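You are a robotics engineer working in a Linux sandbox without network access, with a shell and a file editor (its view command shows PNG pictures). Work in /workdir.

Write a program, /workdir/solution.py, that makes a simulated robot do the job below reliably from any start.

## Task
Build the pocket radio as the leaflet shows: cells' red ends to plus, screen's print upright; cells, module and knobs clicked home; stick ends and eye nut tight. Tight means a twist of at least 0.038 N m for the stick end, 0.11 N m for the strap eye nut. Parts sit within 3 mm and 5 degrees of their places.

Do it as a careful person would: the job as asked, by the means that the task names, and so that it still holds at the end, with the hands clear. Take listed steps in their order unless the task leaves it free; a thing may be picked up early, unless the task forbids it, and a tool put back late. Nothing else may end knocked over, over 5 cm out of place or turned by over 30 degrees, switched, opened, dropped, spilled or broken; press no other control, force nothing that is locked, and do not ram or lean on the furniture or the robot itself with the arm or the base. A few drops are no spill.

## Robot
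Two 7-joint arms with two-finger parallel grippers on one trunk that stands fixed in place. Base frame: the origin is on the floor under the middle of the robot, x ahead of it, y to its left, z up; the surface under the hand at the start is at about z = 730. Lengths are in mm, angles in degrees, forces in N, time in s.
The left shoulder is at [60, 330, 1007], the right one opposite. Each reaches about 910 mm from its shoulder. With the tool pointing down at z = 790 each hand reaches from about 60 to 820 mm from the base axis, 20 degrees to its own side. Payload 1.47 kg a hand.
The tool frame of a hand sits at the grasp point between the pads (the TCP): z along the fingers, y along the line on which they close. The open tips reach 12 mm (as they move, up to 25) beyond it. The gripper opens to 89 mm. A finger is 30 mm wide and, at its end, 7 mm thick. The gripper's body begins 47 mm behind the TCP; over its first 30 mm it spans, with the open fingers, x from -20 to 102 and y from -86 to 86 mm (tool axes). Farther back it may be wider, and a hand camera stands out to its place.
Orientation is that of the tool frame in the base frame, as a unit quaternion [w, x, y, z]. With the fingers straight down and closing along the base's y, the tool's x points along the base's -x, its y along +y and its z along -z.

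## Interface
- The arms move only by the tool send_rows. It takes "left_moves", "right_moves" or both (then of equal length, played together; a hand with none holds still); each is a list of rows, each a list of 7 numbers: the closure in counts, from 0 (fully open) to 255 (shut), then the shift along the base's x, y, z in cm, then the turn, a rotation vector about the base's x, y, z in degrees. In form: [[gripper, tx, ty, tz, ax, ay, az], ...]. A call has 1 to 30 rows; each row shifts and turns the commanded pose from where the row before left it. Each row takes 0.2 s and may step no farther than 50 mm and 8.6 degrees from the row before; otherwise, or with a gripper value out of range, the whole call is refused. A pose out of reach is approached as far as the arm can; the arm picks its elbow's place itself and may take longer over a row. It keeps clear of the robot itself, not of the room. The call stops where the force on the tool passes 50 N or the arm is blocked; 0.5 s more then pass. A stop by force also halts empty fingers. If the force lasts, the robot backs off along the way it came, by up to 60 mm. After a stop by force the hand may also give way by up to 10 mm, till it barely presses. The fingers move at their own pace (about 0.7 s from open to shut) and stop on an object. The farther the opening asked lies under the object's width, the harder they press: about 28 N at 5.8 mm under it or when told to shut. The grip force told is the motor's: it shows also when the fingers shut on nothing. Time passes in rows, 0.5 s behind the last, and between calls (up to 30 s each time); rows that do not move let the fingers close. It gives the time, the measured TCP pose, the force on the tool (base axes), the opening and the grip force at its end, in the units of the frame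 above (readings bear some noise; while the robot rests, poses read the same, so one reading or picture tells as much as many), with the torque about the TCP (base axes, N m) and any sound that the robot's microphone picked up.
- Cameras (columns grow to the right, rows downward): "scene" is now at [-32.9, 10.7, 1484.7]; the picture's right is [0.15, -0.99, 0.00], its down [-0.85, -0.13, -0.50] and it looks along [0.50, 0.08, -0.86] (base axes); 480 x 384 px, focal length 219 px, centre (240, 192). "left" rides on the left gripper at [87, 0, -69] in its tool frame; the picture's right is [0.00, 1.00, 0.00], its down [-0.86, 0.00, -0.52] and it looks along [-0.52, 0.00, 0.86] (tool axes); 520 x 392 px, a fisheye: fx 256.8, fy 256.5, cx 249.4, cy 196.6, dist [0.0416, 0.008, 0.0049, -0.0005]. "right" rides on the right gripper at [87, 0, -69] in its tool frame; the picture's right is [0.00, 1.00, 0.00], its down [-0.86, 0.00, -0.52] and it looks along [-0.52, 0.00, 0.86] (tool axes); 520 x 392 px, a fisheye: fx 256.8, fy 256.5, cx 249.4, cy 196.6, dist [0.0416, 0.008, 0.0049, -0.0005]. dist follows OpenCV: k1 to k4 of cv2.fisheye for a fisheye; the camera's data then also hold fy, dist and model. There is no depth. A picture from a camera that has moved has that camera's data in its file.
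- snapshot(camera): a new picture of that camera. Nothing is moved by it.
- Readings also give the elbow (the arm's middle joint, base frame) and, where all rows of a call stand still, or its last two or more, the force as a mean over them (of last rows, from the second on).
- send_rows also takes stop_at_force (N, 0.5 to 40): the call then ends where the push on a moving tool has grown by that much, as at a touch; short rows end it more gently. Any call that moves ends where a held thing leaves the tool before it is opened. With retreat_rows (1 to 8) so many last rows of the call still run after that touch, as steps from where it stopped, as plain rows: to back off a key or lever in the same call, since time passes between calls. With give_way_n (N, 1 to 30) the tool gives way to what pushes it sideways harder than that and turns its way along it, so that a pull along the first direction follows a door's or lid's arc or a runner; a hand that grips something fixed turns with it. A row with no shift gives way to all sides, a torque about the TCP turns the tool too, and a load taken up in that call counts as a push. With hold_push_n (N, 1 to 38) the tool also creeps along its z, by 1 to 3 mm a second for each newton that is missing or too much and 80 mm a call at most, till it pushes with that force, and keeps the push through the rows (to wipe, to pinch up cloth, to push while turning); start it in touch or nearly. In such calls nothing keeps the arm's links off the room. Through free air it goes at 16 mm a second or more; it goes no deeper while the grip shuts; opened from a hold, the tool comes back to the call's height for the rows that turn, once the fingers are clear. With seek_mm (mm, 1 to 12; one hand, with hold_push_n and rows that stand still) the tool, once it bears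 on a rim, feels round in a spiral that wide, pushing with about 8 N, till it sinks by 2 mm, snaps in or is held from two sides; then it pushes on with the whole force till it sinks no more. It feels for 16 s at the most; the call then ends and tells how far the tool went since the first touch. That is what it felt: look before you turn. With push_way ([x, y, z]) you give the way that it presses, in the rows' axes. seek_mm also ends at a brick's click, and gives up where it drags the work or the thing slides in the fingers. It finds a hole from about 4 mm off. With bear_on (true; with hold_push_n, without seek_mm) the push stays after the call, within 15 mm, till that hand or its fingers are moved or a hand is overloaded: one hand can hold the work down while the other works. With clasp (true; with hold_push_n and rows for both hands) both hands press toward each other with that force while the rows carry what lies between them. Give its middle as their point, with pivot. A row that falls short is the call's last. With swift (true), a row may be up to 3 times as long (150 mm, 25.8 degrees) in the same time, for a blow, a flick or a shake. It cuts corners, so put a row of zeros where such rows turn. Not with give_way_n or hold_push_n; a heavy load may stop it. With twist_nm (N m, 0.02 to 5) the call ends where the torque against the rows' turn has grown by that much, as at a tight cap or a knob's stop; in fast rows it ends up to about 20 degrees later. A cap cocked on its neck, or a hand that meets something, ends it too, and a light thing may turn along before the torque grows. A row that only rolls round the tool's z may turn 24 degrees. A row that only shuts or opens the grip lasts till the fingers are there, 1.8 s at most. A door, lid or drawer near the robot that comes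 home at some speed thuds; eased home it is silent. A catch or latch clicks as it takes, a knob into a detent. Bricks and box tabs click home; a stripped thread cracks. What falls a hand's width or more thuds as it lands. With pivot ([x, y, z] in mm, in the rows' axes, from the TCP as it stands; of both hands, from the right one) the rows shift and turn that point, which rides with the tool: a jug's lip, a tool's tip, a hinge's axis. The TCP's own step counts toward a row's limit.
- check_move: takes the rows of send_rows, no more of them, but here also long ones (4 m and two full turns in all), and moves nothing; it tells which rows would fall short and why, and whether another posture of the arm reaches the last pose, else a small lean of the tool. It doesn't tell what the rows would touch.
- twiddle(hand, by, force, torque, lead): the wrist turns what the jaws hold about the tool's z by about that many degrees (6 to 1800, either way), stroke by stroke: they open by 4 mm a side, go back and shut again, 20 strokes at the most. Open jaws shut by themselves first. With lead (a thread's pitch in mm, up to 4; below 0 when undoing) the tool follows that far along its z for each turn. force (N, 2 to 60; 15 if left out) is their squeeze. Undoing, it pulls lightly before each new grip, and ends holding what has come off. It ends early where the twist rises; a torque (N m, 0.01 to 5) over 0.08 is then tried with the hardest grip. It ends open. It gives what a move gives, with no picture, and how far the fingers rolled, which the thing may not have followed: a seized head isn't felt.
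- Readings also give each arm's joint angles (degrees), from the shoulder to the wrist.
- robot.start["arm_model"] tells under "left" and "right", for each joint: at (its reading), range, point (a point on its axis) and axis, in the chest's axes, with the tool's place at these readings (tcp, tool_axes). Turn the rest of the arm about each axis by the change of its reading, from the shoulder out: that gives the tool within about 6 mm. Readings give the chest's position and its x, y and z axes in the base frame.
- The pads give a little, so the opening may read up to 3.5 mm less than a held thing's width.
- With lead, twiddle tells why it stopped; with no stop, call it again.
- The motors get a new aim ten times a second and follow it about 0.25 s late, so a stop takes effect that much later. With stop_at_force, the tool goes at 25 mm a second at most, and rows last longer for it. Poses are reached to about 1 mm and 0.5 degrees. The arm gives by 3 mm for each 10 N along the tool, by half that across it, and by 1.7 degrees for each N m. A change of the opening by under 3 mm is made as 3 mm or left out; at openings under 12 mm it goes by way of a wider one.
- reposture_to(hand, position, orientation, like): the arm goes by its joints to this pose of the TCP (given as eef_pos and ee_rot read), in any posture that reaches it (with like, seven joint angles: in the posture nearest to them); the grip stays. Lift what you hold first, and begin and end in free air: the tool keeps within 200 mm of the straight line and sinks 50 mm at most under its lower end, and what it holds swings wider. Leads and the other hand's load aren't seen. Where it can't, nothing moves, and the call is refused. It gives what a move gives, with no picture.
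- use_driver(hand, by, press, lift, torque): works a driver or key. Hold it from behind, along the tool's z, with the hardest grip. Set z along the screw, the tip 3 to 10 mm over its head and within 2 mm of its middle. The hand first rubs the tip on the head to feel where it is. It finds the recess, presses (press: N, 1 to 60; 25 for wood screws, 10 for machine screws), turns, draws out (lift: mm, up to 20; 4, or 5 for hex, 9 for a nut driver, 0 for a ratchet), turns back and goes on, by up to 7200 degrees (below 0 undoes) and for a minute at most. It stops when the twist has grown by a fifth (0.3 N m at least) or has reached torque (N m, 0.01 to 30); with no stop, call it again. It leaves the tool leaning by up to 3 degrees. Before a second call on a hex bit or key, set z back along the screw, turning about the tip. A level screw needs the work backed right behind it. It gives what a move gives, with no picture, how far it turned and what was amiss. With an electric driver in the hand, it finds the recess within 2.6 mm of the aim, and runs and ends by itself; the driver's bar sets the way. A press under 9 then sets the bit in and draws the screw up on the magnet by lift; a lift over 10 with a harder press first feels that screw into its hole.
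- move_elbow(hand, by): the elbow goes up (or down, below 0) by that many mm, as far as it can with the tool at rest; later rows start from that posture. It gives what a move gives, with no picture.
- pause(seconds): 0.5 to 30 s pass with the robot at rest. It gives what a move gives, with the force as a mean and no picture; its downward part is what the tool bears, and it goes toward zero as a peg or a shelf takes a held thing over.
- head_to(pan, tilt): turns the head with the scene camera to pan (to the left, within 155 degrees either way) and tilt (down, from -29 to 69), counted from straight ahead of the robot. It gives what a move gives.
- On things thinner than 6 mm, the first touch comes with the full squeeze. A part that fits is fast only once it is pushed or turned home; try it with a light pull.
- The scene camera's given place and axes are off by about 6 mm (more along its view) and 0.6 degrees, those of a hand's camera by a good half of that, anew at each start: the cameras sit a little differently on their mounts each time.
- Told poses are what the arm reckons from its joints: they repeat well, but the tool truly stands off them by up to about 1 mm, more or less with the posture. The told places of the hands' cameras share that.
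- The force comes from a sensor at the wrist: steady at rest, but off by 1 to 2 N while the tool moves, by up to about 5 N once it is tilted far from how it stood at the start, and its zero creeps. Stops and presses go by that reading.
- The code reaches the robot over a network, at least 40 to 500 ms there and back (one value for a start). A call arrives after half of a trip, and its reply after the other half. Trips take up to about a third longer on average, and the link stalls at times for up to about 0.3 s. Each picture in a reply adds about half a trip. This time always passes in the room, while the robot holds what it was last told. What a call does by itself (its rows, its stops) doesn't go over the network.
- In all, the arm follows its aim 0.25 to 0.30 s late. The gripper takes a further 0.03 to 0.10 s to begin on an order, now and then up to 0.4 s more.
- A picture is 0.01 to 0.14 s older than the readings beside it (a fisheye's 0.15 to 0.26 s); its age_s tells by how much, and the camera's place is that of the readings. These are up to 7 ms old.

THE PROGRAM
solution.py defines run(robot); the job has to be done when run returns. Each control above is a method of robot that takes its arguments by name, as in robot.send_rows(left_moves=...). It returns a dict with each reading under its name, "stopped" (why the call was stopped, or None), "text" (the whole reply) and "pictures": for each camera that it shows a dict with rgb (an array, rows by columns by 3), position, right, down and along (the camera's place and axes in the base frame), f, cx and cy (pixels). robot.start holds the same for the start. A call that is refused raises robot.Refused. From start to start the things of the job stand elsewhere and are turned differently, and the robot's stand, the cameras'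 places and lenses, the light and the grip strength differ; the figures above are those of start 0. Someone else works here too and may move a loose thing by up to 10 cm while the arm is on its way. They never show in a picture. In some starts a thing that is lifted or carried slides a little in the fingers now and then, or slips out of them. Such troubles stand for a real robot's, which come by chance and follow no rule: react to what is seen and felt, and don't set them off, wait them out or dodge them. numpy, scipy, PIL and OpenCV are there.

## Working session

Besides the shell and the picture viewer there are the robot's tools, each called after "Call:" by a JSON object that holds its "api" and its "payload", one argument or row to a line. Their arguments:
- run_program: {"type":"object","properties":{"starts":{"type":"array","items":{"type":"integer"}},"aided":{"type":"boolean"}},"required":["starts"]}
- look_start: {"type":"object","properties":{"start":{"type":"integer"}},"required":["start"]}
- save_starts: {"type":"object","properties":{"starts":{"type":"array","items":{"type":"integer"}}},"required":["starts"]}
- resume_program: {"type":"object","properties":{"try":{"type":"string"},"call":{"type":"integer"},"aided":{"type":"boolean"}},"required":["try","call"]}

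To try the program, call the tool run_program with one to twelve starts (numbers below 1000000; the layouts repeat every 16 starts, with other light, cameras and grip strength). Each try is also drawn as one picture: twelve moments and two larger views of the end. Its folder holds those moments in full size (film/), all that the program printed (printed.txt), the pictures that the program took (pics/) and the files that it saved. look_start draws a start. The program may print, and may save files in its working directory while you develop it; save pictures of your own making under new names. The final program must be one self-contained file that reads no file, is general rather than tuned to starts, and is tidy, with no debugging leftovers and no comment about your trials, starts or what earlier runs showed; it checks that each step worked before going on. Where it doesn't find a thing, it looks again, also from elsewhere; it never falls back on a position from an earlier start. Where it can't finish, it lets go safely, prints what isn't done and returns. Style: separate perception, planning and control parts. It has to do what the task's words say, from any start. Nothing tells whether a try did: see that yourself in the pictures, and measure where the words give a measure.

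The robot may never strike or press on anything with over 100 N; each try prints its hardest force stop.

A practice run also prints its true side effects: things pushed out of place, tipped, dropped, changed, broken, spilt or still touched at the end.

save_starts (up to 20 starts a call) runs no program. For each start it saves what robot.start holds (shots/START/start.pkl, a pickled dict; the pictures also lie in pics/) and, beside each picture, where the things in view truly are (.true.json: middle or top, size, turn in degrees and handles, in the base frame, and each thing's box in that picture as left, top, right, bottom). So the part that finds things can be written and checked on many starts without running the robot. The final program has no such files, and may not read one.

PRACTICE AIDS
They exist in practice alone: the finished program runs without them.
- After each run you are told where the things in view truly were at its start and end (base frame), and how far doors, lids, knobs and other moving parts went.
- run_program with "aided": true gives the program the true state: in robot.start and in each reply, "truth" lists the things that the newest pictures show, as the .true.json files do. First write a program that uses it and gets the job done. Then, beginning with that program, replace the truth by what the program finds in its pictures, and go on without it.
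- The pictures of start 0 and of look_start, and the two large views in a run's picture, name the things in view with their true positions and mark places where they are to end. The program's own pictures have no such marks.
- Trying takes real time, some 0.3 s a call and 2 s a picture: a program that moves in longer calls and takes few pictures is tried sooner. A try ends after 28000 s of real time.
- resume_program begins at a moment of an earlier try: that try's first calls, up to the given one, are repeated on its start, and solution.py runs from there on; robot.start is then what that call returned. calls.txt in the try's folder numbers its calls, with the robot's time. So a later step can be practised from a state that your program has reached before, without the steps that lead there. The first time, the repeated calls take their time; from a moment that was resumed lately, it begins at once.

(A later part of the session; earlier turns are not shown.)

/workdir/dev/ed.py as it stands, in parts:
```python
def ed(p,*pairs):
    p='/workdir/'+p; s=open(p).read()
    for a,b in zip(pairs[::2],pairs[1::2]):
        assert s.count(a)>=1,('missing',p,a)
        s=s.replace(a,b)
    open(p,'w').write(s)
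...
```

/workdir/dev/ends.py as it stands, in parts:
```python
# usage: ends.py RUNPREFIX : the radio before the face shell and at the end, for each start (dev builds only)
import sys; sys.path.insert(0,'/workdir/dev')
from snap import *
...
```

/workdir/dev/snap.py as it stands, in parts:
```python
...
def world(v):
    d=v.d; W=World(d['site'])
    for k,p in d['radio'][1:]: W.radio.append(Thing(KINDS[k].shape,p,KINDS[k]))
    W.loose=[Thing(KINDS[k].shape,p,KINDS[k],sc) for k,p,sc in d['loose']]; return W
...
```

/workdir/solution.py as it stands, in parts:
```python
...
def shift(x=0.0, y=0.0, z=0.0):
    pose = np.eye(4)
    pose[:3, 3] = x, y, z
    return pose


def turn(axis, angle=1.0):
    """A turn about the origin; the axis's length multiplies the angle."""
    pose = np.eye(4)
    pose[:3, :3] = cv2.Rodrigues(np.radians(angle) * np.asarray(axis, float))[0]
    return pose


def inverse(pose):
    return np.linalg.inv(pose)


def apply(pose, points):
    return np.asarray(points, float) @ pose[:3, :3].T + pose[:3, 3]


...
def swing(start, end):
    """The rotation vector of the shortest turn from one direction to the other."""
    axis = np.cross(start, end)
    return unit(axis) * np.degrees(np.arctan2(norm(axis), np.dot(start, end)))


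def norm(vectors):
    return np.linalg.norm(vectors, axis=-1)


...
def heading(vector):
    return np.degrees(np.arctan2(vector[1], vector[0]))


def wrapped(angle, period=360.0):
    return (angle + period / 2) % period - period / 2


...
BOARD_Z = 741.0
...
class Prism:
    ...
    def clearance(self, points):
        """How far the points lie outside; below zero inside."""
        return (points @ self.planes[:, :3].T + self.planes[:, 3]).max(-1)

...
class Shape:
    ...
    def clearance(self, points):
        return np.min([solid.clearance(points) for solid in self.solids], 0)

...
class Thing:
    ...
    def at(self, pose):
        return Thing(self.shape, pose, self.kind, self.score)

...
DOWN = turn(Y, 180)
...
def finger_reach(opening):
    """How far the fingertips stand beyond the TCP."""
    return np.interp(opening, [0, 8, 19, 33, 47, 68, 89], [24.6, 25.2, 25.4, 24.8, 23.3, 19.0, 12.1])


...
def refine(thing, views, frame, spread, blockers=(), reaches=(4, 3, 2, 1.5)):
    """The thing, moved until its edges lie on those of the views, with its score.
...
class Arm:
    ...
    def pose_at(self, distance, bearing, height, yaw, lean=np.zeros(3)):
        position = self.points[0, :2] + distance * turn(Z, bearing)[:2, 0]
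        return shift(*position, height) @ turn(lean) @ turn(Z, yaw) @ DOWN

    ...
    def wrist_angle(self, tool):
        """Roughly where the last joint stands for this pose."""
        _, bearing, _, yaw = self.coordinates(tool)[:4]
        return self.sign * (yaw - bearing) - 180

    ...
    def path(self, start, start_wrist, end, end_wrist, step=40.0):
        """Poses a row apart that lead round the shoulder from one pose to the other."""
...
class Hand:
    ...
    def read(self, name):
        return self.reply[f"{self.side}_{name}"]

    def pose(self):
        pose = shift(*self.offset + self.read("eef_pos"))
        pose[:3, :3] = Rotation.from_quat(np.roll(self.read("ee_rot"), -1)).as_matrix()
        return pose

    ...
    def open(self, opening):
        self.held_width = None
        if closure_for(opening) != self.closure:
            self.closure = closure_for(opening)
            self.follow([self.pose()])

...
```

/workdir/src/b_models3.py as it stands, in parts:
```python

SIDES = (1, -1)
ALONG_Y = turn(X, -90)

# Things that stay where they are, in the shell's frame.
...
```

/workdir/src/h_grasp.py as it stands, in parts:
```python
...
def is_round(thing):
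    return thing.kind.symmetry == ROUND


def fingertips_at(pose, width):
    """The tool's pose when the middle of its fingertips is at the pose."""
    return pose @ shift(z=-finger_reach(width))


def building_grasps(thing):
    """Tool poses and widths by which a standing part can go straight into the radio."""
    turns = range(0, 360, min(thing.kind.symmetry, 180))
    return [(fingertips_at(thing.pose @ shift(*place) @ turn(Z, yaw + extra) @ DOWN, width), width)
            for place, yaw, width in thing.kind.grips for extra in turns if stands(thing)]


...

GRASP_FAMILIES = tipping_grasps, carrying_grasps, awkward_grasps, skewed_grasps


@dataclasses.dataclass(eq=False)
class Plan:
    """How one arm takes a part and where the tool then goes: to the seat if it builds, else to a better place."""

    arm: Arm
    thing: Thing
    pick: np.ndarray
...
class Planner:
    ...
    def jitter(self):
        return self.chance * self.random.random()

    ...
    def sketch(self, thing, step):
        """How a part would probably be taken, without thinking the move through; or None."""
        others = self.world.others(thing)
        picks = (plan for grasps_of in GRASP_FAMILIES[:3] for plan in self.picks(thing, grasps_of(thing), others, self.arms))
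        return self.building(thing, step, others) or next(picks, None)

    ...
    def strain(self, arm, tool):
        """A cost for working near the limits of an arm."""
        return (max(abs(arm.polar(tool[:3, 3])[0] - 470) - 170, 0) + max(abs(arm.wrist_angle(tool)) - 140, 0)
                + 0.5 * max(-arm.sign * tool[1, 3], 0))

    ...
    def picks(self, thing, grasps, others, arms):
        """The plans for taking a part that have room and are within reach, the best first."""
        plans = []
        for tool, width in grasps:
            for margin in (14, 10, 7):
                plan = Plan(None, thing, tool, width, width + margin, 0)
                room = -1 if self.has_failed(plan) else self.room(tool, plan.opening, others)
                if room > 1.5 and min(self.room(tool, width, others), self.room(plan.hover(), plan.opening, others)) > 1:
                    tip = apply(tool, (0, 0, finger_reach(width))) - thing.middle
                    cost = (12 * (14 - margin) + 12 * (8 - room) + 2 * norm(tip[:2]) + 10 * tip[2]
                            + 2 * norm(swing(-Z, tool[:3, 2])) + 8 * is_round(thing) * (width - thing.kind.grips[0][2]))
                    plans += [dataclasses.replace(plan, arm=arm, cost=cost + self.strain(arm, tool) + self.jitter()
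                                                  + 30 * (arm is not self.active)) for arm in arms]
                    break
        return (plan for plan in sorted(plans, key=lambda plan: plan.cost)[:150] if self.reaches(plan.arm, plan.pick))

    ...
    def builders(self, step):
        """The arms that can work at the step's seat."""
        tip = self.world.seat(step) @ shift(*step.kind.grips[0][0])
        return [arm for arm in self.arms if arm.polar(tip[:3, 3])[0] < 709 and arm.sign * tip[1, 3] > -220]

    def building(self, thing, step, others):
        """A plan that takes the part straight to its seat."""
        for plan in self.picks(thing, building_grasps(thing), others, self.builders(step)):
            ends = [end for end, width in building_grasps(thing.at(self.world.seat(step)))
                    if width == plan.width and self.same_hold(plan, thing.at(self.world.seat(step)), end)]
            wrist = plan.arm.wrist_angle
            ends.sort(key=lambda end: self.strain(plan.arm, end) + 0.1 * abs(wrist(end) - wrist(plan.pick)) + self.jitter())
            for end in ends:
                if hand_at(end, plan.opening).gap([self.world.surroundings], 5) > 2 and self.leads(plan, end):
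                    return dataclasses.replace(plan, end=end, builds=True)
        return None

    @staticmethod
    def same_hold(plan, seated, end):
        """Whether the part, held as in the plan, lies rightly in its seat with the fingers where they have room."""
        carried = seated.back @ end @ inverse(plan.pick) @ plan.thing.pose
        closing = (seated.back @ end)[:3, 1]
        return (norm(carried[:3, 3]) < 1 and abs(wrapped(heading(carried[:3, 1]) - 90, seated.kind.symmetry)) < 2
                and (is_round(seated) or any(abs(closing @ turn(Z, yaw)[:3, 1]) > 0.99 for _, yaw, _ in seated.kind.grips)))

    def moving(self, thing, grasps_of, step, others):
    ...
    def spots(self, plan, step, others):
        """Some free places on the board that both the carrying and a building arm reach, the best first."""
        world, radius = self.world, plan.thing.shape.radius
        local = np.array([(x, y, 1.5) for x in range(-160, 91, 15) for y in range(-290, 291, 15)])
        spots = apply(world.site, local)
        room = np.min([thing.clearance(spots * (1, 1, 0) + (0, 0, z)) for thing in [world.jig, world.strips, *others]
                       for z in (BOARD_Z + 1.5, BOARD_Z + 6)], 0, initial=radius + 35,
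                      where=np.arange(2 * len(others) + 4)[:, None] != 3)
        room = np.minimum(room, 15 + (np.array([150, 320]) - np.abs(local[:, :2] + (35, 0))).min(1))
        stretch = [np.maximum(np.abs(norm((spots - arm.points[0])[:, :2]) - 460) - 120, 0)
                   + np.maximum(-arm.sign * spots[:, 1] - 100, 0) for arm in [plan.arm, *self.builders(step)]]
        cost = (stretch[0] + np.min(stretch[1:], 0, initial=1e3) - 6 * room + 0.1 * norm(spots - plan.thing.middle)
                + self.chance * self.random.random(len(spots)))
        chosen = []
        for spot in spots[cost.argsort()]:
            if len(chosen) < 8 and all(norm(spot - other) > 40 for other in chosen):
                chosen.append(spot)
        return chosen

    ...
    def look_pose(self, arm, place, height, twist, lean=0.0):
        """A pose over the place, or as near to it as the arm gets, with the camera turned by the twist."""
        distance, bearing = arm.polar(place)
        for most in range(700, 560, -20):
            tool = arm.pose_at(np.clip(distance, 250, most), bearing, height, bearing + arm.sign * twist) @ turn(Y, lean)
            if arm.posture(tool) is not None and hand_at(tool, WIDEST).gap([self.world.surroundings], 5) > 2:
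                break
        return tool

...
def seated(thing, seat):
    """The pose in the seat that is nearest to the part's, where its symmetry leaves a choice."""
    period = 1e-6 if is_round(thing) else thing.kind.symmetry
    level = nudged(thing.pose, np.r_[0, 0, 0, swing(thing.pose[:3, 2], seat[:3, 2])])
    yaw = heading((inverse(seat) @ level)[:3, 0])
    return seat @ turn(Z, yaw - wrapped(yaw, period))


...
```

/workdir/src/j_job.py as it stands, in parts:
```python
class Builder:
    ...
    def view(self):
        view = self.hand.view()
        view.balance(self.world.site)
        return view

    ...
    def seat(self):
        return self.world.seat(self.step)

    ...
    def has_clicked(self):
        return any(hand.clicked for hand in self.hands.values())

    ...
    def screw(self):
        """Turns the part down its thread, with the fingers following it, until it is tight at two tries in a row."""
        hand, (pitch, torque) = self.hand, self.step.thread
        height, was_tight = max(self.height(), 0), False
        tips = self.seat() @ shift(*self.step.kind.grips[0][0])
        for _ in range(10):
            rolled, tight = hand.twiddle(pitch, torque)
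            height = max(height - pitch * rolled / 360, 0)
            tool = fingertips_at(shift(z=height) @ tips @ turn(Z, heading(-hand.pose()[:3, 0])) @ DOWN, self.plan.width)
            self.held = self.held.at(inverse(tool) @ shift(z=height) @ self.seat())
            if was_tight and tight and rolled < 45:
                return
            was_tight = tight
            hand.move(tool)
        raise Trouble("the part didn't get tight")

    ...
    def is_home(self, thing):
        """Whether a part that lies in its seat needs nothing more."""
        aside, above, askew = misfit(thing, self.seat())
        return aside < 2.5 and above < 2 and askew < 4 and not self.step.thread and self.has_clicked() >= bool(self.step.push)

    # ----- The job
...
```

```bash
cd /workdir; cat src/f_find.py src/f_marks.py
```

```text
def on_bench(site, points, margin=0.0):
    centre, half = WORK_AREA
    return (np.abs(apply(inverse(site), points) - centre)[..., :2] < np.add(half, margin)).all(-1)


def candidates(kind, views, site, centre, half, lift=0.0):
    """The places within a window where the kind's colours gather in a blob of its size, each with its strength."""
    frame = placed(site, (*centre[:2], BOARD_Z + lift + np.ptp(kind.shape.corners[:, 2]) / 2))
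    half = np.add(half, 2 * kind.blob) // 2 * 2
    cells = np.stack(np.meshgrid(*(np.arange(-h, h + 1, 8.0) for h in half), [0.0], indexing="ij"), -1)
    points = apply(frame, cells.reshape(-1, 3))
    totals, cover = 0.0, 0.02
    for view in views:
        weight = in_sight(view, points) * on_bench(site, points, 8) * unit(view.camera[:3, 3] - points)[:, 2] ** 4
        maps = np.dstack([view.flattened(frame, half, 0.5, view.colour(name)) for name in kind.colours])
        weight = cv2.resize(weight.reshape(cells.shape[:2]), maps.shape[1::-1])[..., None]
        totals, cover = totals + weight * maps, cover + weight
    main, *beside = np.moveaxis(totals / cover, -1, 0)
    inner, outer = (cv2.GaussianBlur(main, (0, 0), kind.blob * factor) for factor in (0.35, 0.9))
    response = inner - outer
    for layer in beside:
        response *= np.tanh(cv2.GaussianBlur(layer, (0, 0), 0.6 * kind.blob) / 0.05)
    tops = np.argwhere((response >= cv2.dilate(response, np.ones((kind.blob | 1,) * 2))) & (response > 0.015))
    return [(apply(frame, (*top * 2 - half, 0)), response[tuple(top)]) for top in tops
            if (np.abs(top * 2 - half) <= half - 2 * kind.blob + 2).all()]


def ground_under(points, supports):
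    return np.max([thing.top(points) for thing in supports], 0)


def restings(shape, orientation, place, supports):
    """The poses in which the shape could lie about this place: level, or leaning where the ground steps."""
    pose = shift(*place[:2]) @ orientation @ shift(*-shape.middle)
    points = apply(pose, shape.edges[:, 0])
    points = points[points[:, 2] < points[:, 2].min() + 6]
    slopes = np.mgrid[-0.45:0.46:0.05, -0.45:0.46:0.05].reshape(2, -1).T
    found = {}
    nearby = np.vstack([points + 6 * offset for offset in (0 * X, X, -X, Y, -Y)])
    for heights in ground_under(nearby, supports).reshape(5, -1):
        choice = slopes if np.ptp(heights) > 0.1 else np.zeros((1, 2))
        lifts = ((heights - points[:, 2]) - choice @ (points - place)[:, :2].T).max(1)
        best = np.argmin(lifts + 0.5 * norm(choice))
        lean = swing(Z, np.r_[-choice[best], 1])
        key = (*np.round(lean / 8), round(lifts[best] / 4))
        found.setdefault(key, nudged(pose, np.r_[0, 0, lifts[best], lean], np.r_[place[:2], 0]))
    return list(found.values())


def best_guess(thing, poses, views, blockers, slack, lifts=(0,)):
    """The thing at each of the poses, shifted to where it roughly fits the views; the best first."""
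    steps = np.arange(-5, 6) * max(slack * 0.7, 1.6)
    shifts = np.array(list(itertools.product(steps, steps, lifts)))
    guesses = []
    for pose in poses:
        scores = agreement(thing.at(pose), views, blockers, shifts, slack)
        guesses.append(Thing(thing.shape, shift(*shifts[scores.argmax()]) @ pose, thing.kind, scores.max()))
    return sorted(guesses, key=lambda guess: -guess.score)


def examine(kind, views, place, supports, blockers, rough):
    """The likeliest pose of a part near this place. On rough ground, other heights and leans are tried as well."""
    shape, slack = kind.shape, max(kind.shape.radius / 12, 1.5)
    poses = [pose for rest, period in kind.rests for yaw in range(0, max(period, 1), 10 if shape.radius > 20 else 20)
             for pose in restings(shape, turn(Z, yaw) @ rest, place, supports)]
    thing = Thing(shape, UPRIGHT, kind)
    guesses = best_guess(thing, poses, views, blockers, slack)[:5]
    if shape in (SCREEN, CELL):
        slid = [guess.pose @ shift(y=y * shape.radius) @ turn(Z, yaw)
                for guess in guesses[:4] for y in (-0.64, -0.32, 0, 0.32, 0.64) for yaw in (0, 180)]
        guesses = best_guess(thing, slid, views, blockers, slack)[:5]
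    if rough:
        poses = [nudged(guess.pose, np.r_[0, 0, 0, lean, 0], guess.middle)
                 for guess in best_guess(thing, poses, views, blockers, slack, (-14, -7, 0, 7, 14))[:4]
                 for lean in np.r_[[(1, 1)], disc(24)[::3], disc(50)[1::3]]]
        guesses += best_guess(thing, poses, views, blockers, slack, (-4, 0, 4))[:5]
    fits = [settle(guess, views, blockers, slack) for guess in guesses]
    return settle(max(fits, key=lambda fit: fit.score + 0.015 * is_level(fit)), views, blockers)


def is_level(thing):
    return np.abs(thing.pose[2, :3]).max() > 0.9999


def levelled(thing):
    """The thing as it would lie on level ground: its steepest axis vertical."""
    axes = thing.pose[:3, :3].T
    steepest = axes[np.abs(axes[:, 2]).argmax()]
    return thing.at(nudged(thing.pose, np.r_[0, 0, 0, swing(steepest * np.sign(steepest[2]), Z)], thing.middle))


def settle(thing, views, blockers, slack=1.0):
    """Refines the pose of a lying part. Its height and lean are left alone if it is level or seen only once."""
    scale = max(view.scale_at(thing.middle) for view in views)
    spread = [3, 3, 0.01, 0.01, 0.01, 12] if is_level(thing) or len(views) < 2 else [3, 3, 2, 6, 6, 12]
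    reaches = np.geomspace(max(1.5 * slack * scale, 2.5), 1.5, 5).round(1)
    thing = refine(thing, views, shift(*thing.middle), spread, blockers, reaches)
    if thing.shape is CELL:
        across, along = thing.pose[:3, :2].T
        thing = thing.at(nudged(thing.pose, np.r_[0, 0, 0, swing(across, unit(np.cross(along, Z)))]))
    return thing


def fit_in_hand(thing, view):
    """The pose of a held part. Of a small one, the view tells only how far it has slid down."""
    radius = thing.shape.radius
    spread = (3, 0.3, 2, 0.2, 3, 0.2) if radius > 36 else (0.03, 0.03, 2, 0.03, 3 if radius > 30 else 0.03, 0.03)
    fits = [refine(thing.at(shift(z=-slide) @ thing.pose), [view], view.tool @ shift(z=20), spread, reaches=(8, 5, 3, 2, 1.5))
            for slide in (0, 3, 6, 9, -3)]
    return max(fits, key=lambda fit: fit.score - 0.006 * norm(fit.middle - thing.middle))


def clutter(thing, views):
    """From 0 to 1, how far the picture around a part shows the part's own colour, and anything but the ground."""
    values = [np.ones((1, 2))]
    for view in views:
        hull = cv2.convexHull(view.project(thing.points()).astype(np.float32))
        outside = np.ones(view.rgb.shape[:2], np.uint8)
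        cv2.fillConvexPoly(outside, np.round(16 * hull).astype(np.int32), 0, cv2.LINE_8, 4)
        distance = cv2.distanceTransform(outside, cv2.DIST_L2, 3)
        ring = (distance > 1.5) & (distance < 1.5 + 4 * view.scale_at(thing.middle))
        values.append(np.c_[view.colour(thing.kind.colours[0])[ring], 2 / view.ground[ring]])
    return np.vstack(values).mean(0)


def trueness(thing, views, blockers):
    """From 0 to 1, how well a part shows the colours that give its kind away."""
    samples = colour_samples(thing, views, blockers)
    return min((samples[name].mean() for name in thing.kind.colours if name in samples), default=0.0)


def exposure(thing, views, blockers):
    """What share of the thing's outline in the views is not hidden by the blockers."""
    plain, whole = (sum(outline_in(view, thing, hiding)[3].sum() for view in views) for hiding in (blockers, []))
    return plain / (whole + 1e-9)


def overlaps(thing, others):
    """Whether a part would stick in one of the others; the hollow face shell may lie over built-in parts."""
    return thing.gap([other for other in others if thing.shape is not FACE_SHELL or other.kind is None], 0) < -3


def best_views(views, place, blockers):
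    """Up to three views that show a place best."""
    around = np.r_[place[None], place + np.c_[disc(10), np.full(12, 4)]]
    merits = [in_sight(view, around, blockers).mean() ** 2 * view.scale_at(place) for view in views]
    return [views[i] for i in np.argsort(merits)[::-1][:3] if merits[i] > 0.15 * max(merits)]


class World:
    """What is known of the workplace: its fixed things, the radio as built so far and the loose parts.

    ghosts: fits that a closer look didn't bear out. wanted: the kind that is searched for most keenly.
    lenience: by how much its score may fall short. strayed: whether it may have come to lie on the radio.
    """

    def __init__(self, site):
        self.site = site
        self.strips, self.jig = Thing(STRIPS, site), Thing(JIG, site)
        self.floor = [Thing(BENCH, site), Thing(BOARD, site), self.strips, self.jig]
        self.surroundings = Thing(SURROUNDINGS, site)
        self.radio, self.loose, self.ghosts = [Thing(BACK_SHELL, site)], [], []
        self.wanted, self.lenience, self.strayed = None, 0.0, False

    def expect(self, kind):
        """Turns to the next part."""
        self.wanted, self.lenience, self.strayed = kind, 0.0, False
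        self.surroundings = Thing(SURROUNDINGS, self.site)

    def seat(self, step):
        return self.radio[0].pose @ shift(*step.seat)

    def track(self, views, blockers=()):
        """Follows the radio, which has some play in its jig, by the outline of its upper shell."""
        shell = next((thing for thing in self.radio if thing.shape is FACE_SHELL), self.radio[0])
        blockers = [self.jig, *blockers, *(thing for thing in self.radio if thing is not shell)]
        if exposure(shell, views, blockers) < 0.5:
            return
        spread = 1, 1, 0.01, 0.01, 0.01, 0.5
        fit = refine(shell, views, shell.pose, spread, blockers)
        if fit.score < 0.7:
            guess = best_guess(shell, [nudged(shell.pose, np.r_[0, 0, 0, yaw * Z]) for yaw in (0, -2, 2, -4, 4)],
                               views, blockers, 2.5)[0]
            pushed = refine(guess, views, guess.pose, spread, blockers)
            fit = pushed if pushed.score > max(fit.score + 0.15, 0.7) else fit
        if fit.score > 0.55:
            self.radio = [thing.at(fit.pose @ shell.back @ thing.pose) for thing in self.radio]

    def allow_for(self, thing):
        """A part that lies close to where the leaflet may stand shows that it stands farther back."""
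        self.surroundings = Thing(SURROUNDINGS, self.site)
        overlap = 15 - thing.gap([self.surroundings], 15)
        self.surroundings = Thing(SURROUNDINGS, self.site @ shift(min(overlap, LEAFLET_PLAY) * self.strayed))

    def on_ground(self, thing, spot):
        """The thing, moved without turning until it rests over the spot."""
        thing = thing.at(shift(*spot - thing.middle) @ thing.pose)
        points = thing.points()
        return thing.at(shift(z=(ground_under(points, self.floor + self.radio) - points[:, 2]).max()) @ thing.pose)

    def dropped(self, thing):
        """The thing as it will lie once it is let go."""
        return self.on_ground(levelled(thing), thing.middle)

    def lacking(self, kind, loose=None):
        """How many parts of the kind are neither built in nor known to lie somewhere."""
        known = self.radio + (self.loose if loose is None else loose)
        return sum(step.kind is kind for step in STEPS) - sum(thing.kind is kind for thing in known)

    def others(self, thing):
        return self.radio + [other for other in self.loose if other is not thing]

    def near(self, place, things, reach):
        return [thing for thing in things if norm((thing.middle - place)[:2]) < reach + thing.shape.radius]

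    def review(self, views, suspect):
        """Finds the suspect anew, and the parts around it if they have been moved."""
        hints = [suspect]
        for thing in self.near(suspect.middle, self.loose, 120):
            blockers = self.others(thing)
            seeing = [view for view in views if in_sight(view, thing.middle[None], blockers)[0]]
            if thing is not suspect and seeing and settle(thing, seeing, blockers).score < thing.kind.sure:
                hints.append(thing)
        self.loose = [thing for thing in self.loose if thing not in hints]
        self.search(views, suspect.middle, (140, 140), hints)

    def search(self, views, centre, half, hints=()):
        """Adds the lacking parts that the views show within a window; the hints are tried first.

        A small part is tried as each of the small kinds, so that the best explanation wins.
        """
        known, fits = self.loose, []
        for kind in KINDS.values():
            count = max(self.lacking(kind, known), int(kind.symmetry == ROUND and self.lacking(kind, []) > 0))
            wanted = kind is self.wanted
            larger = [thing for thing in self.loose if thing in known or thing.shape.radius > 1.6 * kind.shape.radius]
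            places = self.places(kind, views, centre, half, hints, self.radio + larger) if count > 0 else []
            for place in places[:count + (10 if wanted else 3)]:
                fit = self.try_place(kind, views, place, self.radio + larger)
                hinted = fit and any(hint.kind is kind and norm(hint.middle - fit.middle) < 25 for hint in hints)
                if fit and fit.score > kind.sure - wanted * max(self.lenience, 0.07 if hinted else 0):
                    fits.append(fit)
                    count -= int(fit.score > kind.sure + 0.13)
                if count == 0:
                    break
            self.loose = []
            for fit in sorted(known + fits, key=lambda fit: fit.kind.sure - fit.score):
                if self.lacking(fit.kind) > 0 and (fit in known or not overlaps(fit, self.loose)):
                    self.loose.append(fit)

    def is_astray(self, kind):
        return self.strayed and kind is self.wanted

    def barred(self, kind, things):
        """The things on or in which a part of the kind cannot lie."""
        if self.is_astray(kind):
            return [Thing(SURROUNDINGS, self.site @ shift(LEAFLET_PLAY))]
        return [self.jig, self.surroundings, *things]

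    def places(self, kind, views, centre, half, hints, things):
        """Where a part of the kind may lie, the likeliest place first."""
        blobs = candidates(kind, views, self.site, centre, half)
        for lift in (18, 36) if self.is_astray(kind) else ():
            blobs += [blob for blob in candidates(kind, views, self.site, centre, half, lift)
                      if not self.is_free(blob[0], things)]
        places = [hint.middle for hint in hints if hint.kind is kind]
        ghosts, barred = [ghost.middle for ghost in self.ghosts if ghost.kind is kind], self.barred(kind, things)
        for place, _ in sorted(blobs, key=lambda blob: -blob[1]):
            if all(norm((place - other)[:2]) > 9 for other in places + ghosts) and self.is_free(place, barred):
                places.append(place)
        return places

    def try_place(self, kind, views, place, things):
        """The part near a place if it lies free there, sticks in no other thing and is mostly in plain view."""
        blockers = self.near(place, things, 70 + kind.shape.radius)
        beneath = self.near(place, things, 0.5 * kind.shape.radius) if self.is_astray(kind) else []
        height = ground_under(place[None], self.floor + beneath)[0] + 5
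        views = best_views(views, np.maximum(place, (-np.inf, -np.inf, height)), blockers)
        if not views:
            return None
        fit = examine(kind, views, place, self.floor + beneath, blockers, bool(beneath))
        alike, foreign = clutter(fit, views)
        if self.is_free(fit.middle, things):
            fit.score -= 0.3 * (alike + foreign)
            rested = self.on_ground(fit, fit.middle)
            fit = rested if kind.symmetry == ROUND and norm(rested.middle - fit.middle) < 2.5 else fit
        else:
            fit.score -= 0.42 + 0.15 * alike - 0.37 * trueness(fit, views, blockers)
        barred = self.barred(kind, things)
        free = self.is_free(fit.middle, barred) and not overlaps(fit, self.floor[:2] + barred + things[1:])
        return fit if free and exposure(fit, views, blockers) > 0.5 else None

    def is_free(self, place, things):
        column = np.array([(*place[:2], z) for z in range(735, 780, 8)])
        return on_bench(self.site, place) and all(thing.clearance(column).min() > 1 for thing in things)


def telling_face(thing):
    """The frame of the face that tells which way up a part is, with z pointing out of it."""
    return thing.pose @ (shift(z=thing.shape.corners[:, 2].max()) if thing.kind.ribbed else turn(X, 180))


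def marking(thing, view):
    """How clearly the telling face shows its ribs or its bore, 1 being borderline; None if it isn't in view."""
    face, size = telling_face(thing), thing.shape.corners.max(0)[:2]
    if unit(view.camera[:3, 3] - face[:3, 3]) @ face[:3, 2] < 0.4 or not in_sight(view, face[None, :3, 3])[0]:
        return None
    if thing.kind.ribbed:
        profile = np.log(view.flattened(face, size - 2.5, 3).mean(2) + 10).mean(0, keepdims=True)
        return (profile - cv2.GaussianBlur(profile, (0, 0), 5))[:, 3:-3].std() / 0.02
    patch = cv2.GaussianBlur(view.flattened(face, size + 2, 3, view.tints)[..., 2], (0, 0), 1.0)
    ring = np.round(3 * disc(thing.kind.bore / 2 + size[0])).astype(int)
    dip = np.min([np.roll(patch, step, (0, 1)) for step in ring], 0, initial=-0.1) - patch
    middle = len(patch) // 2
    return dip[middle - 5:middle + 6, middle - 5:middle + 6].max() / 0.23


def lookalikes(thing):
    """The poses of a part that have the same outline as this one."""
    middle = thing.shape.middle
    angles = (0, 90, 180, 270) if thing.kind.ribbed else (0, 180)
    return [thing.at(thing.pose @ shift(*middle) @ turn(X, angle) @ shift(*-middle)) for angle in angles]
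```

```bash
cd /workdir; cat src/g_arm.py src/i_hand.py; awk 'length>120{print FILENAME":"FNR": "length}' src/*.py
```

```text
# ======================================================================================
# Planning
# ======================================================================================

CRUISE_Z = 858.0
TRANSIT_Z = 890.0
TIP_LEAN = -10.0
STAND_LEAN = 69.0
THINKING_TIME = 16.0


def hand_at(tool, opening):
    return Thing(hand_shape(round(opening)), tool)


def line(start, end, step=40.0):
    """Poses on the straight way from one pose to the other, at most a step and a row's turn apart."""
    way = np.r_[end[:3, 3] - start[:3, 3], turn_between(start, end)]
    count = int(max(norm(way[:3]) / step, norm(way[3:]) / 8)) + 1
    return [nudged(start, way * fraction) for fraction in np.linspace(0, 1, count + 1)]


def raised(tool, height=CRUISE_Z):
    return placed(tool, (*tool[:2, 3], max(tool[2, 3], height)))


class Arm:
    """The kinematics of one arm, with the elbow up and, as far as it can be, in the plane of shoulder and hand."""

    def __init__(self, start, side):
        model = start["arm_model"][side]
        chest, tool = np.eye(4), np.eye(4)
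        chest[:3] = np.transpose([*start["chest axes"], start["chest position"]])
        tool[:3] = np.transpose([*model["tool_axes"], model["tcp"]])
        self.side, self.sign = side, 1 if side == "left" else -1
        self.readings, self.tool = np.array(model["at"]), chest @ tool
        self.points, self.axes = apply(chest, model["point"]), unit(model["axis"] @ chest[:3, :3].T)
        self.limits = np.add(model["range"], (6, -6))
        self.limits[3] = 40, 176

    def forward(self, joints):
        """The tool's pose, and a point on each joint's axis with that axis."""
        pose, points, axes = np.eye(4), [], []
        for point, axis, angle in zip(self.points, self.axes, joints - self.readings):
            points.append(apply(pose, point))
            axes.append(pose[:3, :3] @ axis)
            link = turn(axis, angle)
            pose = pose @ placed(link, point - link[:3, :3] @ point)
        return pose @ self.tool, np.array(points), np.array(axes)

    def polar(self, position):
        """The distance and the bearing of a position from the shoulder."""
        offset = (position - self.points[0])[:2]
        return norm(offset), heading(offset)

    def pose_at(self, distance, bearing, height, yaw, lean=np.zeros(3)):
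        position = self.points[0, :2] + distance * turn(Z, bearing)[:2, 0]
        return shift(*position, height) @ turn(lean) @ turn(Z, yaw) @ DOWN

    def coordinates(self, tool, wrist=None):
        """What pose_at takes for this pose; the yaw is wound as far as the last joint is."""
        distance, bearing = self.polar(tool[:3, 3])
        lean = swing(-Z, tool[:3, 2])
        usual = bearing + self.sign * (180 + (wrist or 0))
        yaw = usual + wrapped(heading(-(turn(-lean) @ tool)[:3, 0]) - usual)
        return np.r_[distance, bearing, tool[2, 3], yaw, lean]

    def wrist_angle(self, tool):
        """Roughly where the last joint stands for this pose."""
        _, bearing, _, yaw = self.coordinates(tool)[:4]
        return self.sign * (yaw - bearing) - 180

    def posture(self, tool):
        """The joint angles for a pose, or None if it is out of reach."""
        bearing = self.polar(tool[:3, 3])[1]
        wanted = np.array([-self.sign * bearing, 10, 0, 120, 0, 50, np.clip(self.wrist_angle(tool), -160, 160)])
        joints = wanted
        for count in range(70):
            pose, points, axes = self.forward(joints)
            miss = np.r_[(tool[:3, 3] - pose[:3, 3]) / 5, turn_between(pose, tool)]
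            if count > 15 and norm(miss) < 0.1:
                return joints
            slopes = np.r_[np.radians(np.cross(axes, pose[:3, 3] - points).T) / 5, axes.T]
            if count > 15:
                slopes = slopes * ((joints > self.limits[:, 0]) & (joints < self.limits[:, 1]))
            back = slopes.T @ np.linalg.inv(slopes @ slopes.T + 1e-3 * np.eye(6))
            change = back @ miss + (count < 15) * 0.3 * (np.eye(7) - back @ slopes) @ (wanted - joints)
            joints = np.clip(joints + change / max(1, np.abs(change).max() / 20), *self.limits.T)
        return None

    def path(self, start, start_wrist, end, end_wrist, step=40.0):
        """Poses a row apart that lead round the shoulder from one pose to the other."""
        first, last = self.coordinates(start, start_wrist), self.coordinates(end, end_wrist)
        span = last - first
        length = norm([span[0], np.radians(span[1]) * max(first[0], last[0]), span[2]])
        count = int(max(length / step, (abs(span[3]) + norm(span[4:])) / 8)) + 1
        return [self.pose_at(*values[:4], values[4:]) for values in np.linspace(first, last, count + 1)]


# ======================================================================================
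# Control
# ======================================================================================

class Trouble(Exception):
    """Something didn't go as planned; looking again and trying anew may mend it."""


def closure_for(opening):
    return float(np.clip(255 * (1 - opening / WIDEST), 0, 255))


class Hand:
    """One arm with its gripper and its camera. Every move is reckoned from the measured pose."""

    def __init__(self, robot, side):
        self.robot, self.side, self.arm = robot, side, Arm(robot.start, side)
        self.mount, self.offset = CAMERA_IN_TOOL, np.zeros(3)
        self.reply, self.clicked = robot.start, False
        self.closure, self.held_width = 0.0, None

    def read(self, name):
        return self.reply[f"{self.side}_{name}"]

    def pose(self):
        pose = shift(*self.offset + self.read("eef_pos"))
        pose[:3, :3] = Rotation.from_quat(np.roll(self.read("ee_rot"), -1)).as_matrix()
        return pose

    def view(self):
        picture = self.robot.snapshot(camera=self.side)["pictures"][self.side]
        return View(picture, self.pose()[:3, 3], self.read("grip_width"), self.mount)

    def call(self, control, **arguments):
        """Runs one of the robot's controls and tells why it stopped early, if it did."""
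        try:
            self.reply = control(**arguments)
        except self.robot.Refused as refusal:
            raise Trouble(f"the robot refused a move ({refusal})") from None
        self.clicked |= any(sound in (self.reply.get("heard") or "") for sound in ("snap", "click"))
        if self.held_width and self.read("grip_width") < 0.6 * self.held_width:
            self.held_width = None
            raise Trouble("the part slipped out of the fingers")
        return self.reply["stopped"]

    def follow(self, poses, **options):
        """Goes through the poses, a row for each, and comes to rest."""
        rows = np.array([[self.closure, *(end - start)[:3, 3] / 10, *turn_between(start, end)]
                         for start, end in zip(poses, [*poses[1:], poses[-1]])])
        for first in range(0, len(rows), 30):
            stop = self.call(self.robot.send_rows, **{f"{self.side}_moves": rows[first:first + 30].tolist()}, **options)
            if stop:
                return stop
        return None

    def go(self, poses):
        """Follows a way that ought to be free."""
        stop = self.follow(poses)
        if not self.is_at(poses[-1], 6, 3):
            raise Trouble(f"the arm didn't get all the way ({stop or 'it fell short'})")

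    def is_at(self, target, distance, angle):
        pose = self.pose()
        return norm((target - pose)[:3, 3]) < distance and norm(turn_between(pose, target)) < angle

    def move(self, target):
        if not self.is_at(target, 1, 0.5):
            self.go(line(self.pose(), target))

    def align(self, target):
        """Goes to the pose as exactly as the arm can."""
        for _ in range(4):
            if not self.is_at(target, 0.45, 0.4):
                self.go(line(self.pose(), target))

    def roll(self, angle):
        """Turns the upright tool about the vertical."""
        count = int(abs(angle) / 23) + 1
        self.go([self.pose() @ turn(Z, -part) for part in np.linspace(0, angle, count + 1)])

    def swing_to(self, target):
        """Goes up, round the shoulder and down again to the target."""
        start, joints = self.pose(), self.arm.posture(target)
        wrist = self.arm.wrist_angle(target) if joints is None else joints[6]
        over = self.arm.path(raised(start), self.read("joint angles")[6], raised(target), wrist)
        self.go(line(start, over[0])[:-1] + over + line(over[-1], target)[1:])

    def reposture_to(self, target):
        """Goes up, over the target by the joints into the arm's best posture, and down again."""
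        over = raised(target, TRANSIT_Z)
        joints = self.arm.posture(over)
        self.follow(line(self.pose(), raised(self.pose(), TRANSIT_Z)))
        if joints is None or self.pose()[2, 3] < CRUISE_Z - 3:
            raise Trouble("the arm found no way")
        self.call(self.robot.reposture_to, hand=self.side, position=(over[:3, 3] - self.offset).tolist(),
                  orientation=np.roll(Rotation.from_matrix(over[:3, :3]).as_quat(), 1).tolist(), like=joints.tolist())
        self.move(target)

    def travel(self, target):
        """Goes to the target over all that lies on the bench: by rows with a load or if it is near, else by joints."""
        joints, held = self.arm.posture(raised(target)), self.held_width
        near = joints is None or np.abs(joints - self.read("joint angles")).max() < 25
        first, second = (self.swing_to, self.reposture_to)[::1 if held or near else -1]
        try:
            first(target)
        except Trouble:
            if held != self.held_width:
                raise
            second(target)

    def park(self):
        self.travel(self.arm.pose_at(310, 38 * self.arm.sign, 980, 120 * self.arm.sign))

    def feel(self, target, force, stretch=100.0):
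        """Goes slowly and straight to the target, and tells whether it was stopped by a touch."""
        for waypoint in line(self.pose(), target, stretch)[1:]:
            if self.follow(line(self.pose(), waypoint, 2.5), stop_at_force=force):
                return True
        if not self.is_at(target, 4, 3):
            raise Trouble("the arm fell short")
        return False

    def press(self, force, **options):
        """Pushes along the tool, then eases off."""
        self.follow([self.pose()] * 8, hold_push_n=force, **options)
        self.follow([self.pose()] * 5, hold_push_n=1.5)

    def rub(self, radius):
        """Presses lightly while it goes round in a widening circle."""
        steps = [radius * min(k / 8, 1) * turn(Z, 45 * k)[:3, 0] for k in range(17)] + [np.zeros(3)] * 3
        self.follow([shift(*step) @ self.pose() for step in steps], hold_push_n=3)

    def open(self, opening):
        self.held_width = None
        if closure_for(opening) != self.closure:
            self.closure = closure_for(opening)
            self.follow([self.pose()])

    def grip(self, least, most):
        """Shuts the fingers and tells whether they hold something of such a width."""
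        self.open(0)
        if least < self.read("grip_width") < most:
            self.held_width = self.read("grip_width")
        return bool(self.held_width)

    def twiddle(self, pitch, torque):
        """Screws the held part on; tells how far the fingers rolled and whether the twist was reached."""
        self.held_width = None
        stop = self.call(self.robot.twiddle, hand=self.side, by=540, force=15, lead=pitch, torque=torque)
        self.closure = closure_for(self.read("grip_width"))
        if stop and "twist" not in stop:
            raise Trouble(f"the part couldn't be turned ({stop})")
        return self.reply["fingers rolled"], bool(stop)
src/f_find.py:110: 126
src/h_grasp.py:135: 125
src/h_grasp.py:170: 121
src/h_grasp.py:198: 124
src/h_grasp.py:210: 124
src/h_grasp.py:275: 121
src/j_job.py:337: 126
```

```bash
cd /workdir; cp -r src /tmp/src_019; cat dev/ed.py; cat > /tmp/tidy.py <<'EOF'
import sys; sys.path.insert(0,'/workdir/dev')
from ed import *
ed('src/f_find.py','''    fits = [refine(thing.at(shift(z=-slide) @ thing.pose), [view], view.tool @ shift(z=20), spread, reaches=(8, 5, 3, 2, 1.5))
            for slide in (0, 3, 6, 9, -3)]
''','''    guesses = [thing.at(shift(z=-slide) @ thing.pose) for slide in (0, 3, 6, 9, -3)]
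    fits = [refine(guess, [view], view.tool @ shift(z=20), spread, reaches=(8, 5, 3, 2, 1.5)) for guess in guesses]
''')
ed('src/h_grasp.py','''        picks = (plan for grasps_of in GRASP_FAMILIES[:3] for plan in self.picks(thing, grasps_of(thing), others, self.arms))
''','''        picks = (plan for grasps_of in (tipping_grasps, carrying_grasps, awkward_grasps)
                 for plan in self.picks(thing, grasps_of(thing), others, self.arms))
''')
ed('src/h_grasp.py','''                    tip = apply(tool, (0, 0, finger_reach(width))) - thing.middle
                    cost = (12 * (14 - margin) + 12 * (8 - room) + 2 * norm(tip[:2]) + 10 * tip[2]
                            + 2 * norm(swing(-Z, tool[:3, 2])) + 8 * is_round(thing) * (width - thing.kind.grips[0][2]))
''','''                    cost = 12 * (14 - margin) + 12 * (8 - room) + grasp_cost(thing, tool, width)
''')
ed('src/h_grasp.py','''GRASP_FAMILIES = tipping_grasps, carrying_grasps, awkward_grasps, skewed_grasps
''','''GRASP_FAMILIES = tipping_grasps, carrying_grasps, awkward_grasps, skewed_grasps


def grasp_cost(thing, tool, width):
    """The best grasp is upright, deep and near the part's middle, and takes a round part across its diameter."""
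    tip = apply(tool, (0, 0, finger_reach(width))) - thing.middle
    excess = width - thing.kind.grips[0][2] if is_round(thing) else 0
    return 2 * norm(tip[:2]) + 10 * tip[2] + 2 * norm(swing(-Z, tool[:3, 2])) + 8 * excess
''')
ed('src/h_grasp.py','''        for plan in self.picks(thing, building_grasps(thing), others, self.builders(step)):
            ends = [end for end, width in building_grasps(thing.at(self.world.seat(step)))
                    if width == plan.width and self.same_hold(plan, thing.at(self.world.seat(step)), end)]
            wrist = plan.arm.wrist_angle
            ends.sort(key=lambda end: self.strain(plan.arm, end) + 0.1 * abs(wrist(end) - wrist(plan.pick)) + self.jitter())
''','''        built = thing.at(self.world.seat(step))
        for plan in self.picks(thing, building_grasps(thing), others, self.builders(step)):
            ends = [end for end, width in building_grasps(built)
                    if width == plan.width and self.same_hold(plan, built, end)]
            arm, wrist = plan.arm, plan.arm.wrist_angle(plan.pick)
            ends.sort(key=lambda end: self.strain(arm, end) + 0.1 * abs(arm.wrist_angle(end) - wrist) + self.jitter())
''')
ed('src/h_grasp.py','''    def same_hold(plan, seated, end):
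        """Whether the part, held as in the plan, lies rightly in its seat with the fingers where they have room."""
        carried = seated.back @ end @ inverse(plan.pick) @ plan.thing.pose
        closing = (seated.back @ end)[:3, 1]
        return (norm(carried[:3, 3]) < 1 and abs(wrapped(heading(carried[:3, 1]) - 90, seated.kind.symmetry)) < 2
                and (is_round(seated) or any(abs(closing @ turn(Z, yaw)[:3, 1]) > 0.99 for _, yaw, _ in seated.kind.grips)))
''','''    def same_hold(plan, built, end):
        """Whether the part, held as in the plan, lies rightly in its seat with the fingers where they have room."""
        kind, tool = built.kind, built.back @ end
        carried = tool @ inverse(plan.pick) @ plan.thing.pose
        has_room = is_round(built) or any(abs(tool[:3, 1] @ turn(Z, yaw)[:3, 1]) > 0.99 for _, yaw, _ in kind.grips)
        return has_room and norm(carried[:3, 3]) < 1 and abs(wrapped(heading(carried[:3, 1]) - 90, kind.symmetry)) < 2
''')
ed('src/h_grasp.py','''        room = np.min([thing.clearance(spots * (1, 1, 0) + (0, 0, z)) for thing in [world.jig, world.strips, *others]
                       for z in (BOARD_Z + 1.5, BOARD_Z + 6)], 0, initial=radius + 35,
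                      where=np.arange(2 * len(others) + 4)[:, None] != 3)
''','''        probes = [(world.strips, 1.5), *itertools.product([world.jig, *others], (1.5, 6))]
        room = np.min([thing.clearance(spots * (1, 1, 0) + (0, 0, BOARD_Z + z)) for thing, z in probes], 0,
                      initial=radius + 35)
''')
ed('src/h_grasp.py','''            tool = arm.pose_at(np.clip(distance, 250, most), bearing, height, bearing + arm.sign * twist) @ turn(Y, lean)
''','''            upright = arm.pose_at(np.clip(distance, 250, most), bearing, height, bearing + arm.sign * twist)
            tool = upright @ turn(Y, lean)
''')
ed('src/j_job.py','''        return aside < 2.5 and above < 2 and askew < 4 and not self.step.thread and self.has_clicked() >= bool(self.step.push)
''','''        fastened = self.has_clicked() if self.step.push else not self.step.thread
        return fastened and aside < 2.5 and above < 2 and askew < 4
''')
ed('src/j_job.py','''            tool = fingertips_at(shift(z=height) @ tips @ turn(Z, heading(-hand.pose()[:3, 0])) @ DOWN, self.plan.width)
''','''            yaw = heading(-hand.pose()[:3, 0])
            tool = fingertips_at(shift(z=height) @ tips @ turn(Z, yaw) @ DOWN, self.plan.width)
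''')
ed('src/b_models3.py','''
SIDES = (1, -1)''','''

SIDES = (1, -1)''')
EOF
python3 /tmp/tidy.py; dev/build.sh final; awk 'length>120{print FILENAME":"FNR": "length}' solution.py
cat > /tmp/unused.py <<'EOF'
import ast,re,collections
src=open('/workdir/solution.py').read(); t=ast.parse(src)
names=collections.Counter(re.findall(r'[A-Za-z_]\w*',re.sub(r'"""[\s\S]*?"""|#.*','',src)))
for n in ast.walk(t):
    if isinstance(n,(ast.FunctionDef,ast.ClassDef)) and names[n.name]<2: print('def',n.name)
    if isinstance(n,ast.Name) and isinstance(n.ctx,ast.Store) and names[n.id]<2: print('name',n.id,n.lineno)
    if isinstance(n,ast.Attribute) and isinstance(n.ctx,ast.Store) and names[n.attr]<2: print('attr',n.attr,n.lineno)
    if isinstance(n,ast.FunctionDef):
        loads={m.id for m in ast.walk(n) if isinstance(m,ast.Name) and isinstance(m.ctx,ast.Load)}
        for m in ast.walk(n):
            if isinstance(m,ast.Name) and isinstance(m.ctx,ast.Store) and m.id not in loads and m.id!='_': print('local',n.name,m.id)
        for a in n.args.args:
            if a.arg not in loads: print('arg',n.name,a.arg)
loads={m.attr for m in ast.walk(t) if isinstance(m,ast.Attribute) and isinstance(m.ctx,ast.Load)}
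for m in ast.walk(t):
    if isinstance(m,ast.Attribute) and isinstance(m.ctx,ast.Store) and m.attr not in loads: print('attr never read',m.attr,m.lineno)
EOF
python3 /tmp/unused.py; grep -n "#" solution.py | grep -v "====" | cut -c1-150
```

```text
def ed(p,*pairs):
    p='/workdir/'+p; s=open(p).read()
    for a,b in zip(pairs[::2],pairs[1::2]):
        assert s.count(a)>=1,('missing',p,a)
        s=s.replace(a,b)
    open(p,'w').write(s)
def between(p,a,b,new):
    p='/workdir/'+p; s=open(p).read(); i=s.index(a); j=s.index(b,i) if b else len(s)
    open(p,'w').write(s[:i]+new+s[j:])
2018 solution.py
solution.py:1312: 121
def run
arg near self
arg strain self
18:# Geometry
86:# Models of the things
92:# The shell's frame has its origin under the shell's middle, on the board; x points to the gimbals' side.
93:# A floor mark: its place, its bars and the window around it (half sizes), and the colour mix that shows it.
246:# The hand, in the tool's frame.
279:# Things that stay where they are, in the shell's frame.
294:# The parts, each in a frame that lies as the shell's once the part is in its place.
324:# Colours against the board's wood, as log(red / green), log(blue / green) and log brightness: mean and spread.
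371:# From the largest to the smallest.
410:# In the leaflet's order.
427:# Perception
1039:# Planning
1453:# Control
1616:    # ----- Getting to know the workplace
1698:    # ----- Finding the next part
1775:    # ----- Handling a part
1840:    # ----- Putting a part in
1945:    # ----- The job
```

```bash
cd /workdir; cat dev/test_plan.py | head -40; cat dev/snap.py
```

```text
import sys; sys.path.insert(0,'/workdir/dev')
from ds import *
import time,json
def true_things(T):
    out=[]
    for t in T:
        if t['name'] not in NAMES: continue
        K=KINDS[NAMES[t['name']]]; k=K.name; c=np.array(t['centre'],float)
        R=turn(Z,t['yaw']+90) if k in('cell','screen board','face shell','link module') else turn(Z,t['yaw'])
        if t['tilt']>60 and k!='cell': R=turn(Z,t['yaw'])@turn(Y,t['tilt'])
        out.append(Thing(K.shape,shift(*c)@R@shift(*-K.shape.middle),K))
    return out
S={**load('/workdir/dev/survey0.pkl'),**load('/workdir/dev/survey1.pkl')}
cal=load('/workdir/dev/cal.pkl'); rng=np.random.default_rng(1)
for s in range(int(sys.argv[1]),16,2):
    st=load(f'/workdir/shots/{s}/start.pkl'); site=cal[s,'left'][1]; W=World(site); arms=[Arm(st,h) for h in('left','right')]
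    T={(t['name'],tuple(t['centre'])):t for v in views(s,'survey') for t in v.truth}
    th=true_things(T.values()); P=Planner(W,arms); t0=time.time()
    for i,t in enumerate(th):
        m=[p for k,p in S[s] if k==t.kind.name and norm(apply(p,t.shape.middle)-t.middle)<5]
        if m and t.shape.radius>30: th[i]=t.at(m[0])
        else:
            pts=t.points(); th[i]=t.at(shift(z=(ground_under(pts,W.floor)-pts[:,2]).max())@t.pose) if abs((ground_under(pts,W.floor)-pts[:,2]).max())<2 else t
    W.loose=th; out=[]
    for step in STEPS:
        o=''
        for n in range(4):
            plans=[p for p in (P.plan(t,step) for t in W.loose if t.kind is step.kind) if p]
            if not plans: o+='!'; print([((t.middle-site[:3,3]).round(),tilt(t.pose),[(round(hand_at(g,w+10).gap(W.floor,1),1),round(P.room(g,w+10,W.others(t)),1),[int(P.reaches(a,g)) for a in arms]) for g,w in building_grasps(t)]) for t in W.loose if t.kind is step.kind],site[:2,3]); W.loose.remove([t for t in W.loose if t.kind is step.kind][0]); break
            if len(sys.argv)>2 and not any((p.builds) or p.end[2,2]>-.6 for p in plans):
                for t in W.loose:
                    if t.kind is step.kind:
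                        print('  ',step.name,(t.middle-site[:3,3]).round(),'site',site[:2,3].round(),'tilt %.0f'%tilt(t.pose),[(round(hand_at(g,w+10).gap(W.floor,1),1),round(P.room(g,w+10,W.others(t)),1),[int(P.reaches(a,g)) for a in arms],[round(a.wrist_angle(g)) for a in arms]) for g,w in (tipping_grasps(t) or building_grasps(t))[:4]])
            p=min(plans,key=lambda p:p.cost-500*(p.builds)); P.active=p.arm; W.loose.remove(p.thing); c=p.arm.side[0]
            o+=(c.upper() if (p.builds) else c+('t' if p.end[2,2]>-.6 else 's'))+('' if p.opening-p.width>13 else str(round(p.opening-p.width)))
            if (p.builds): break
            if len(sys.argv)>3: print(step.name,(p.end[:3,3]-site[:3,3]).round(),p.arm.posture(p.end).round())
            u=levelled(p.thing.at(p.end@inverse(p.pick)@p.thing.pose)); W.loose.append(W.on_ground(u,u.middle))
        W.radio.append(Thing(step.kind.shape,W.seat(step),step.kind)); out.append(o)
    print(s,' '.join(out),'t %.0f'%(time.time()-t0))
import sys; sys.path.insert(0,'/workdir/dev')
from ds import *
def snap(run,n):
    f=glob.glob(f'/workdir/runs/{run}/snap_{n:03d}_*')[0]; d=load(f); h=d['hand']
    v=View(d['pic'],np.array(d['state'][h+'_eef_pos'])+d['offset'],d['state'][h+'_grip_width'],d['mount']); v.d=d; v.truth=d['truth']; v.hand=h
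    if d['site'] is not None: v.balance(d['site'])
    return v
def world(v):
    d=v.d; W=World(d['site'])
    for k,p in d['radio'][1:]: W.radio.append(Thing(KINDS[k].shape,p,KINDS[k]))
    W.loose=[Thing(KINDS[k].shape,p,KINDS[k],sc) for k,p,sc in d['loose']]; return W
def planner(W,s): st=load(f'/workdir/shots/{s%16}/start.pkl'); return Planner(W,[Arm(st,h) for h in('right','left')])
def held(v): k,p=v.d['held']; return Thing(KINDS[k].shape,v.tool@p,KINDS[k])
```

```bash
cd /workdir; sed -n 1305,1316p solution.py; head -12 dev/ds.py; grep -n "\.near(\|\.strain(" src/*.py dev/log.py | cut -c1-140
```

```text
    def picks(self, thing, grasps, others, arms):
        """The plans for taking a part that have room and are within reach, the best first."""
        plans = []
        for tool, width in grasps:
            for margin in (14, 10, 7):
                plan = Plan(None, thing, tool, width, width + margin, 0)
                room = -1 if self.has_failed(plan) else self.room(tool, plan.opening, others)
                if room > 1.5 and min(self.room(tool, width, others), self.room(plan.hover(), plan.opening, others)) > 1:
                    cost = 12 * (14 - margin) + 12 * (8 - room) + grasp_cost(thing, tool, width)
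                    plans += [dataclasses.replace(plan, arm=arm, cost=cost + self.strain(arm, tool) + self.jitter()
                                                  + 30 * (arm is not self.active)) for arm in arms]
                    break
import sys,glob,pickle,os,numpy as np,cv2
np.set_printoptions(linewidth=200,suppress=True,precision=2)
src=''.join(open(f).read() for f in sorted(glob.glob(__import__('os').environ.get('SRC','/workdir/src')+'/*.py')))
exec(compile(src,'src','exec'),globals())
RUNS={int(d.split('start')[1])%16:d for d in glob.glob('/workdir/runs/01[01]_start*')}
def load(f): return pickle.load(open(f,'rb'))
def save(n,im): cv2.imwrite(n,np.ascontiguousarray(np.clip(im,0,255).astype(np.uint8)[...,::-1]))
def grid(ims,n):
    ims=list(ims)
    while len(ims)%n: ims.append(np.zeros_like(ims[0]))
    return np.vstack([np.hstack(ims[i:i+n]) for i in range(0,len(ims),n)])
def mkview(f):
src/f_find.py:221:        for thing in self.near(suspect.middle, self.loose, 120):
src/f_find.py:277:        blockers = self.near(place, things, 70 + kind.shape.radius)
src/f_find.py:278:        beneath = self.near(place, things, 0.5 * kind.shape.radius) if self.is_astray(kind) else []
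src/h_grasp.py:169:        return hand_at(tool, opening).gap([self.world.surroundings, *self.world.near(tool[:3, 3], others, 130)], 8)
src/h_grasp.py:180:                    plans += [dataclasses.replace(plan, arm=arm, cost=cost + self.strain(arm, tool) + self.jitter()
src/h_grasp.py:205:            ends.sort(key=lambda end: self.strain(arm, end) + 0.1 * abs(arm.wrist_angle(end) - wrist) + self.jitter())
src/j_job.py:134:            if world.strayed and world.near(suspect.middle, world.radio[:1], 30):
```

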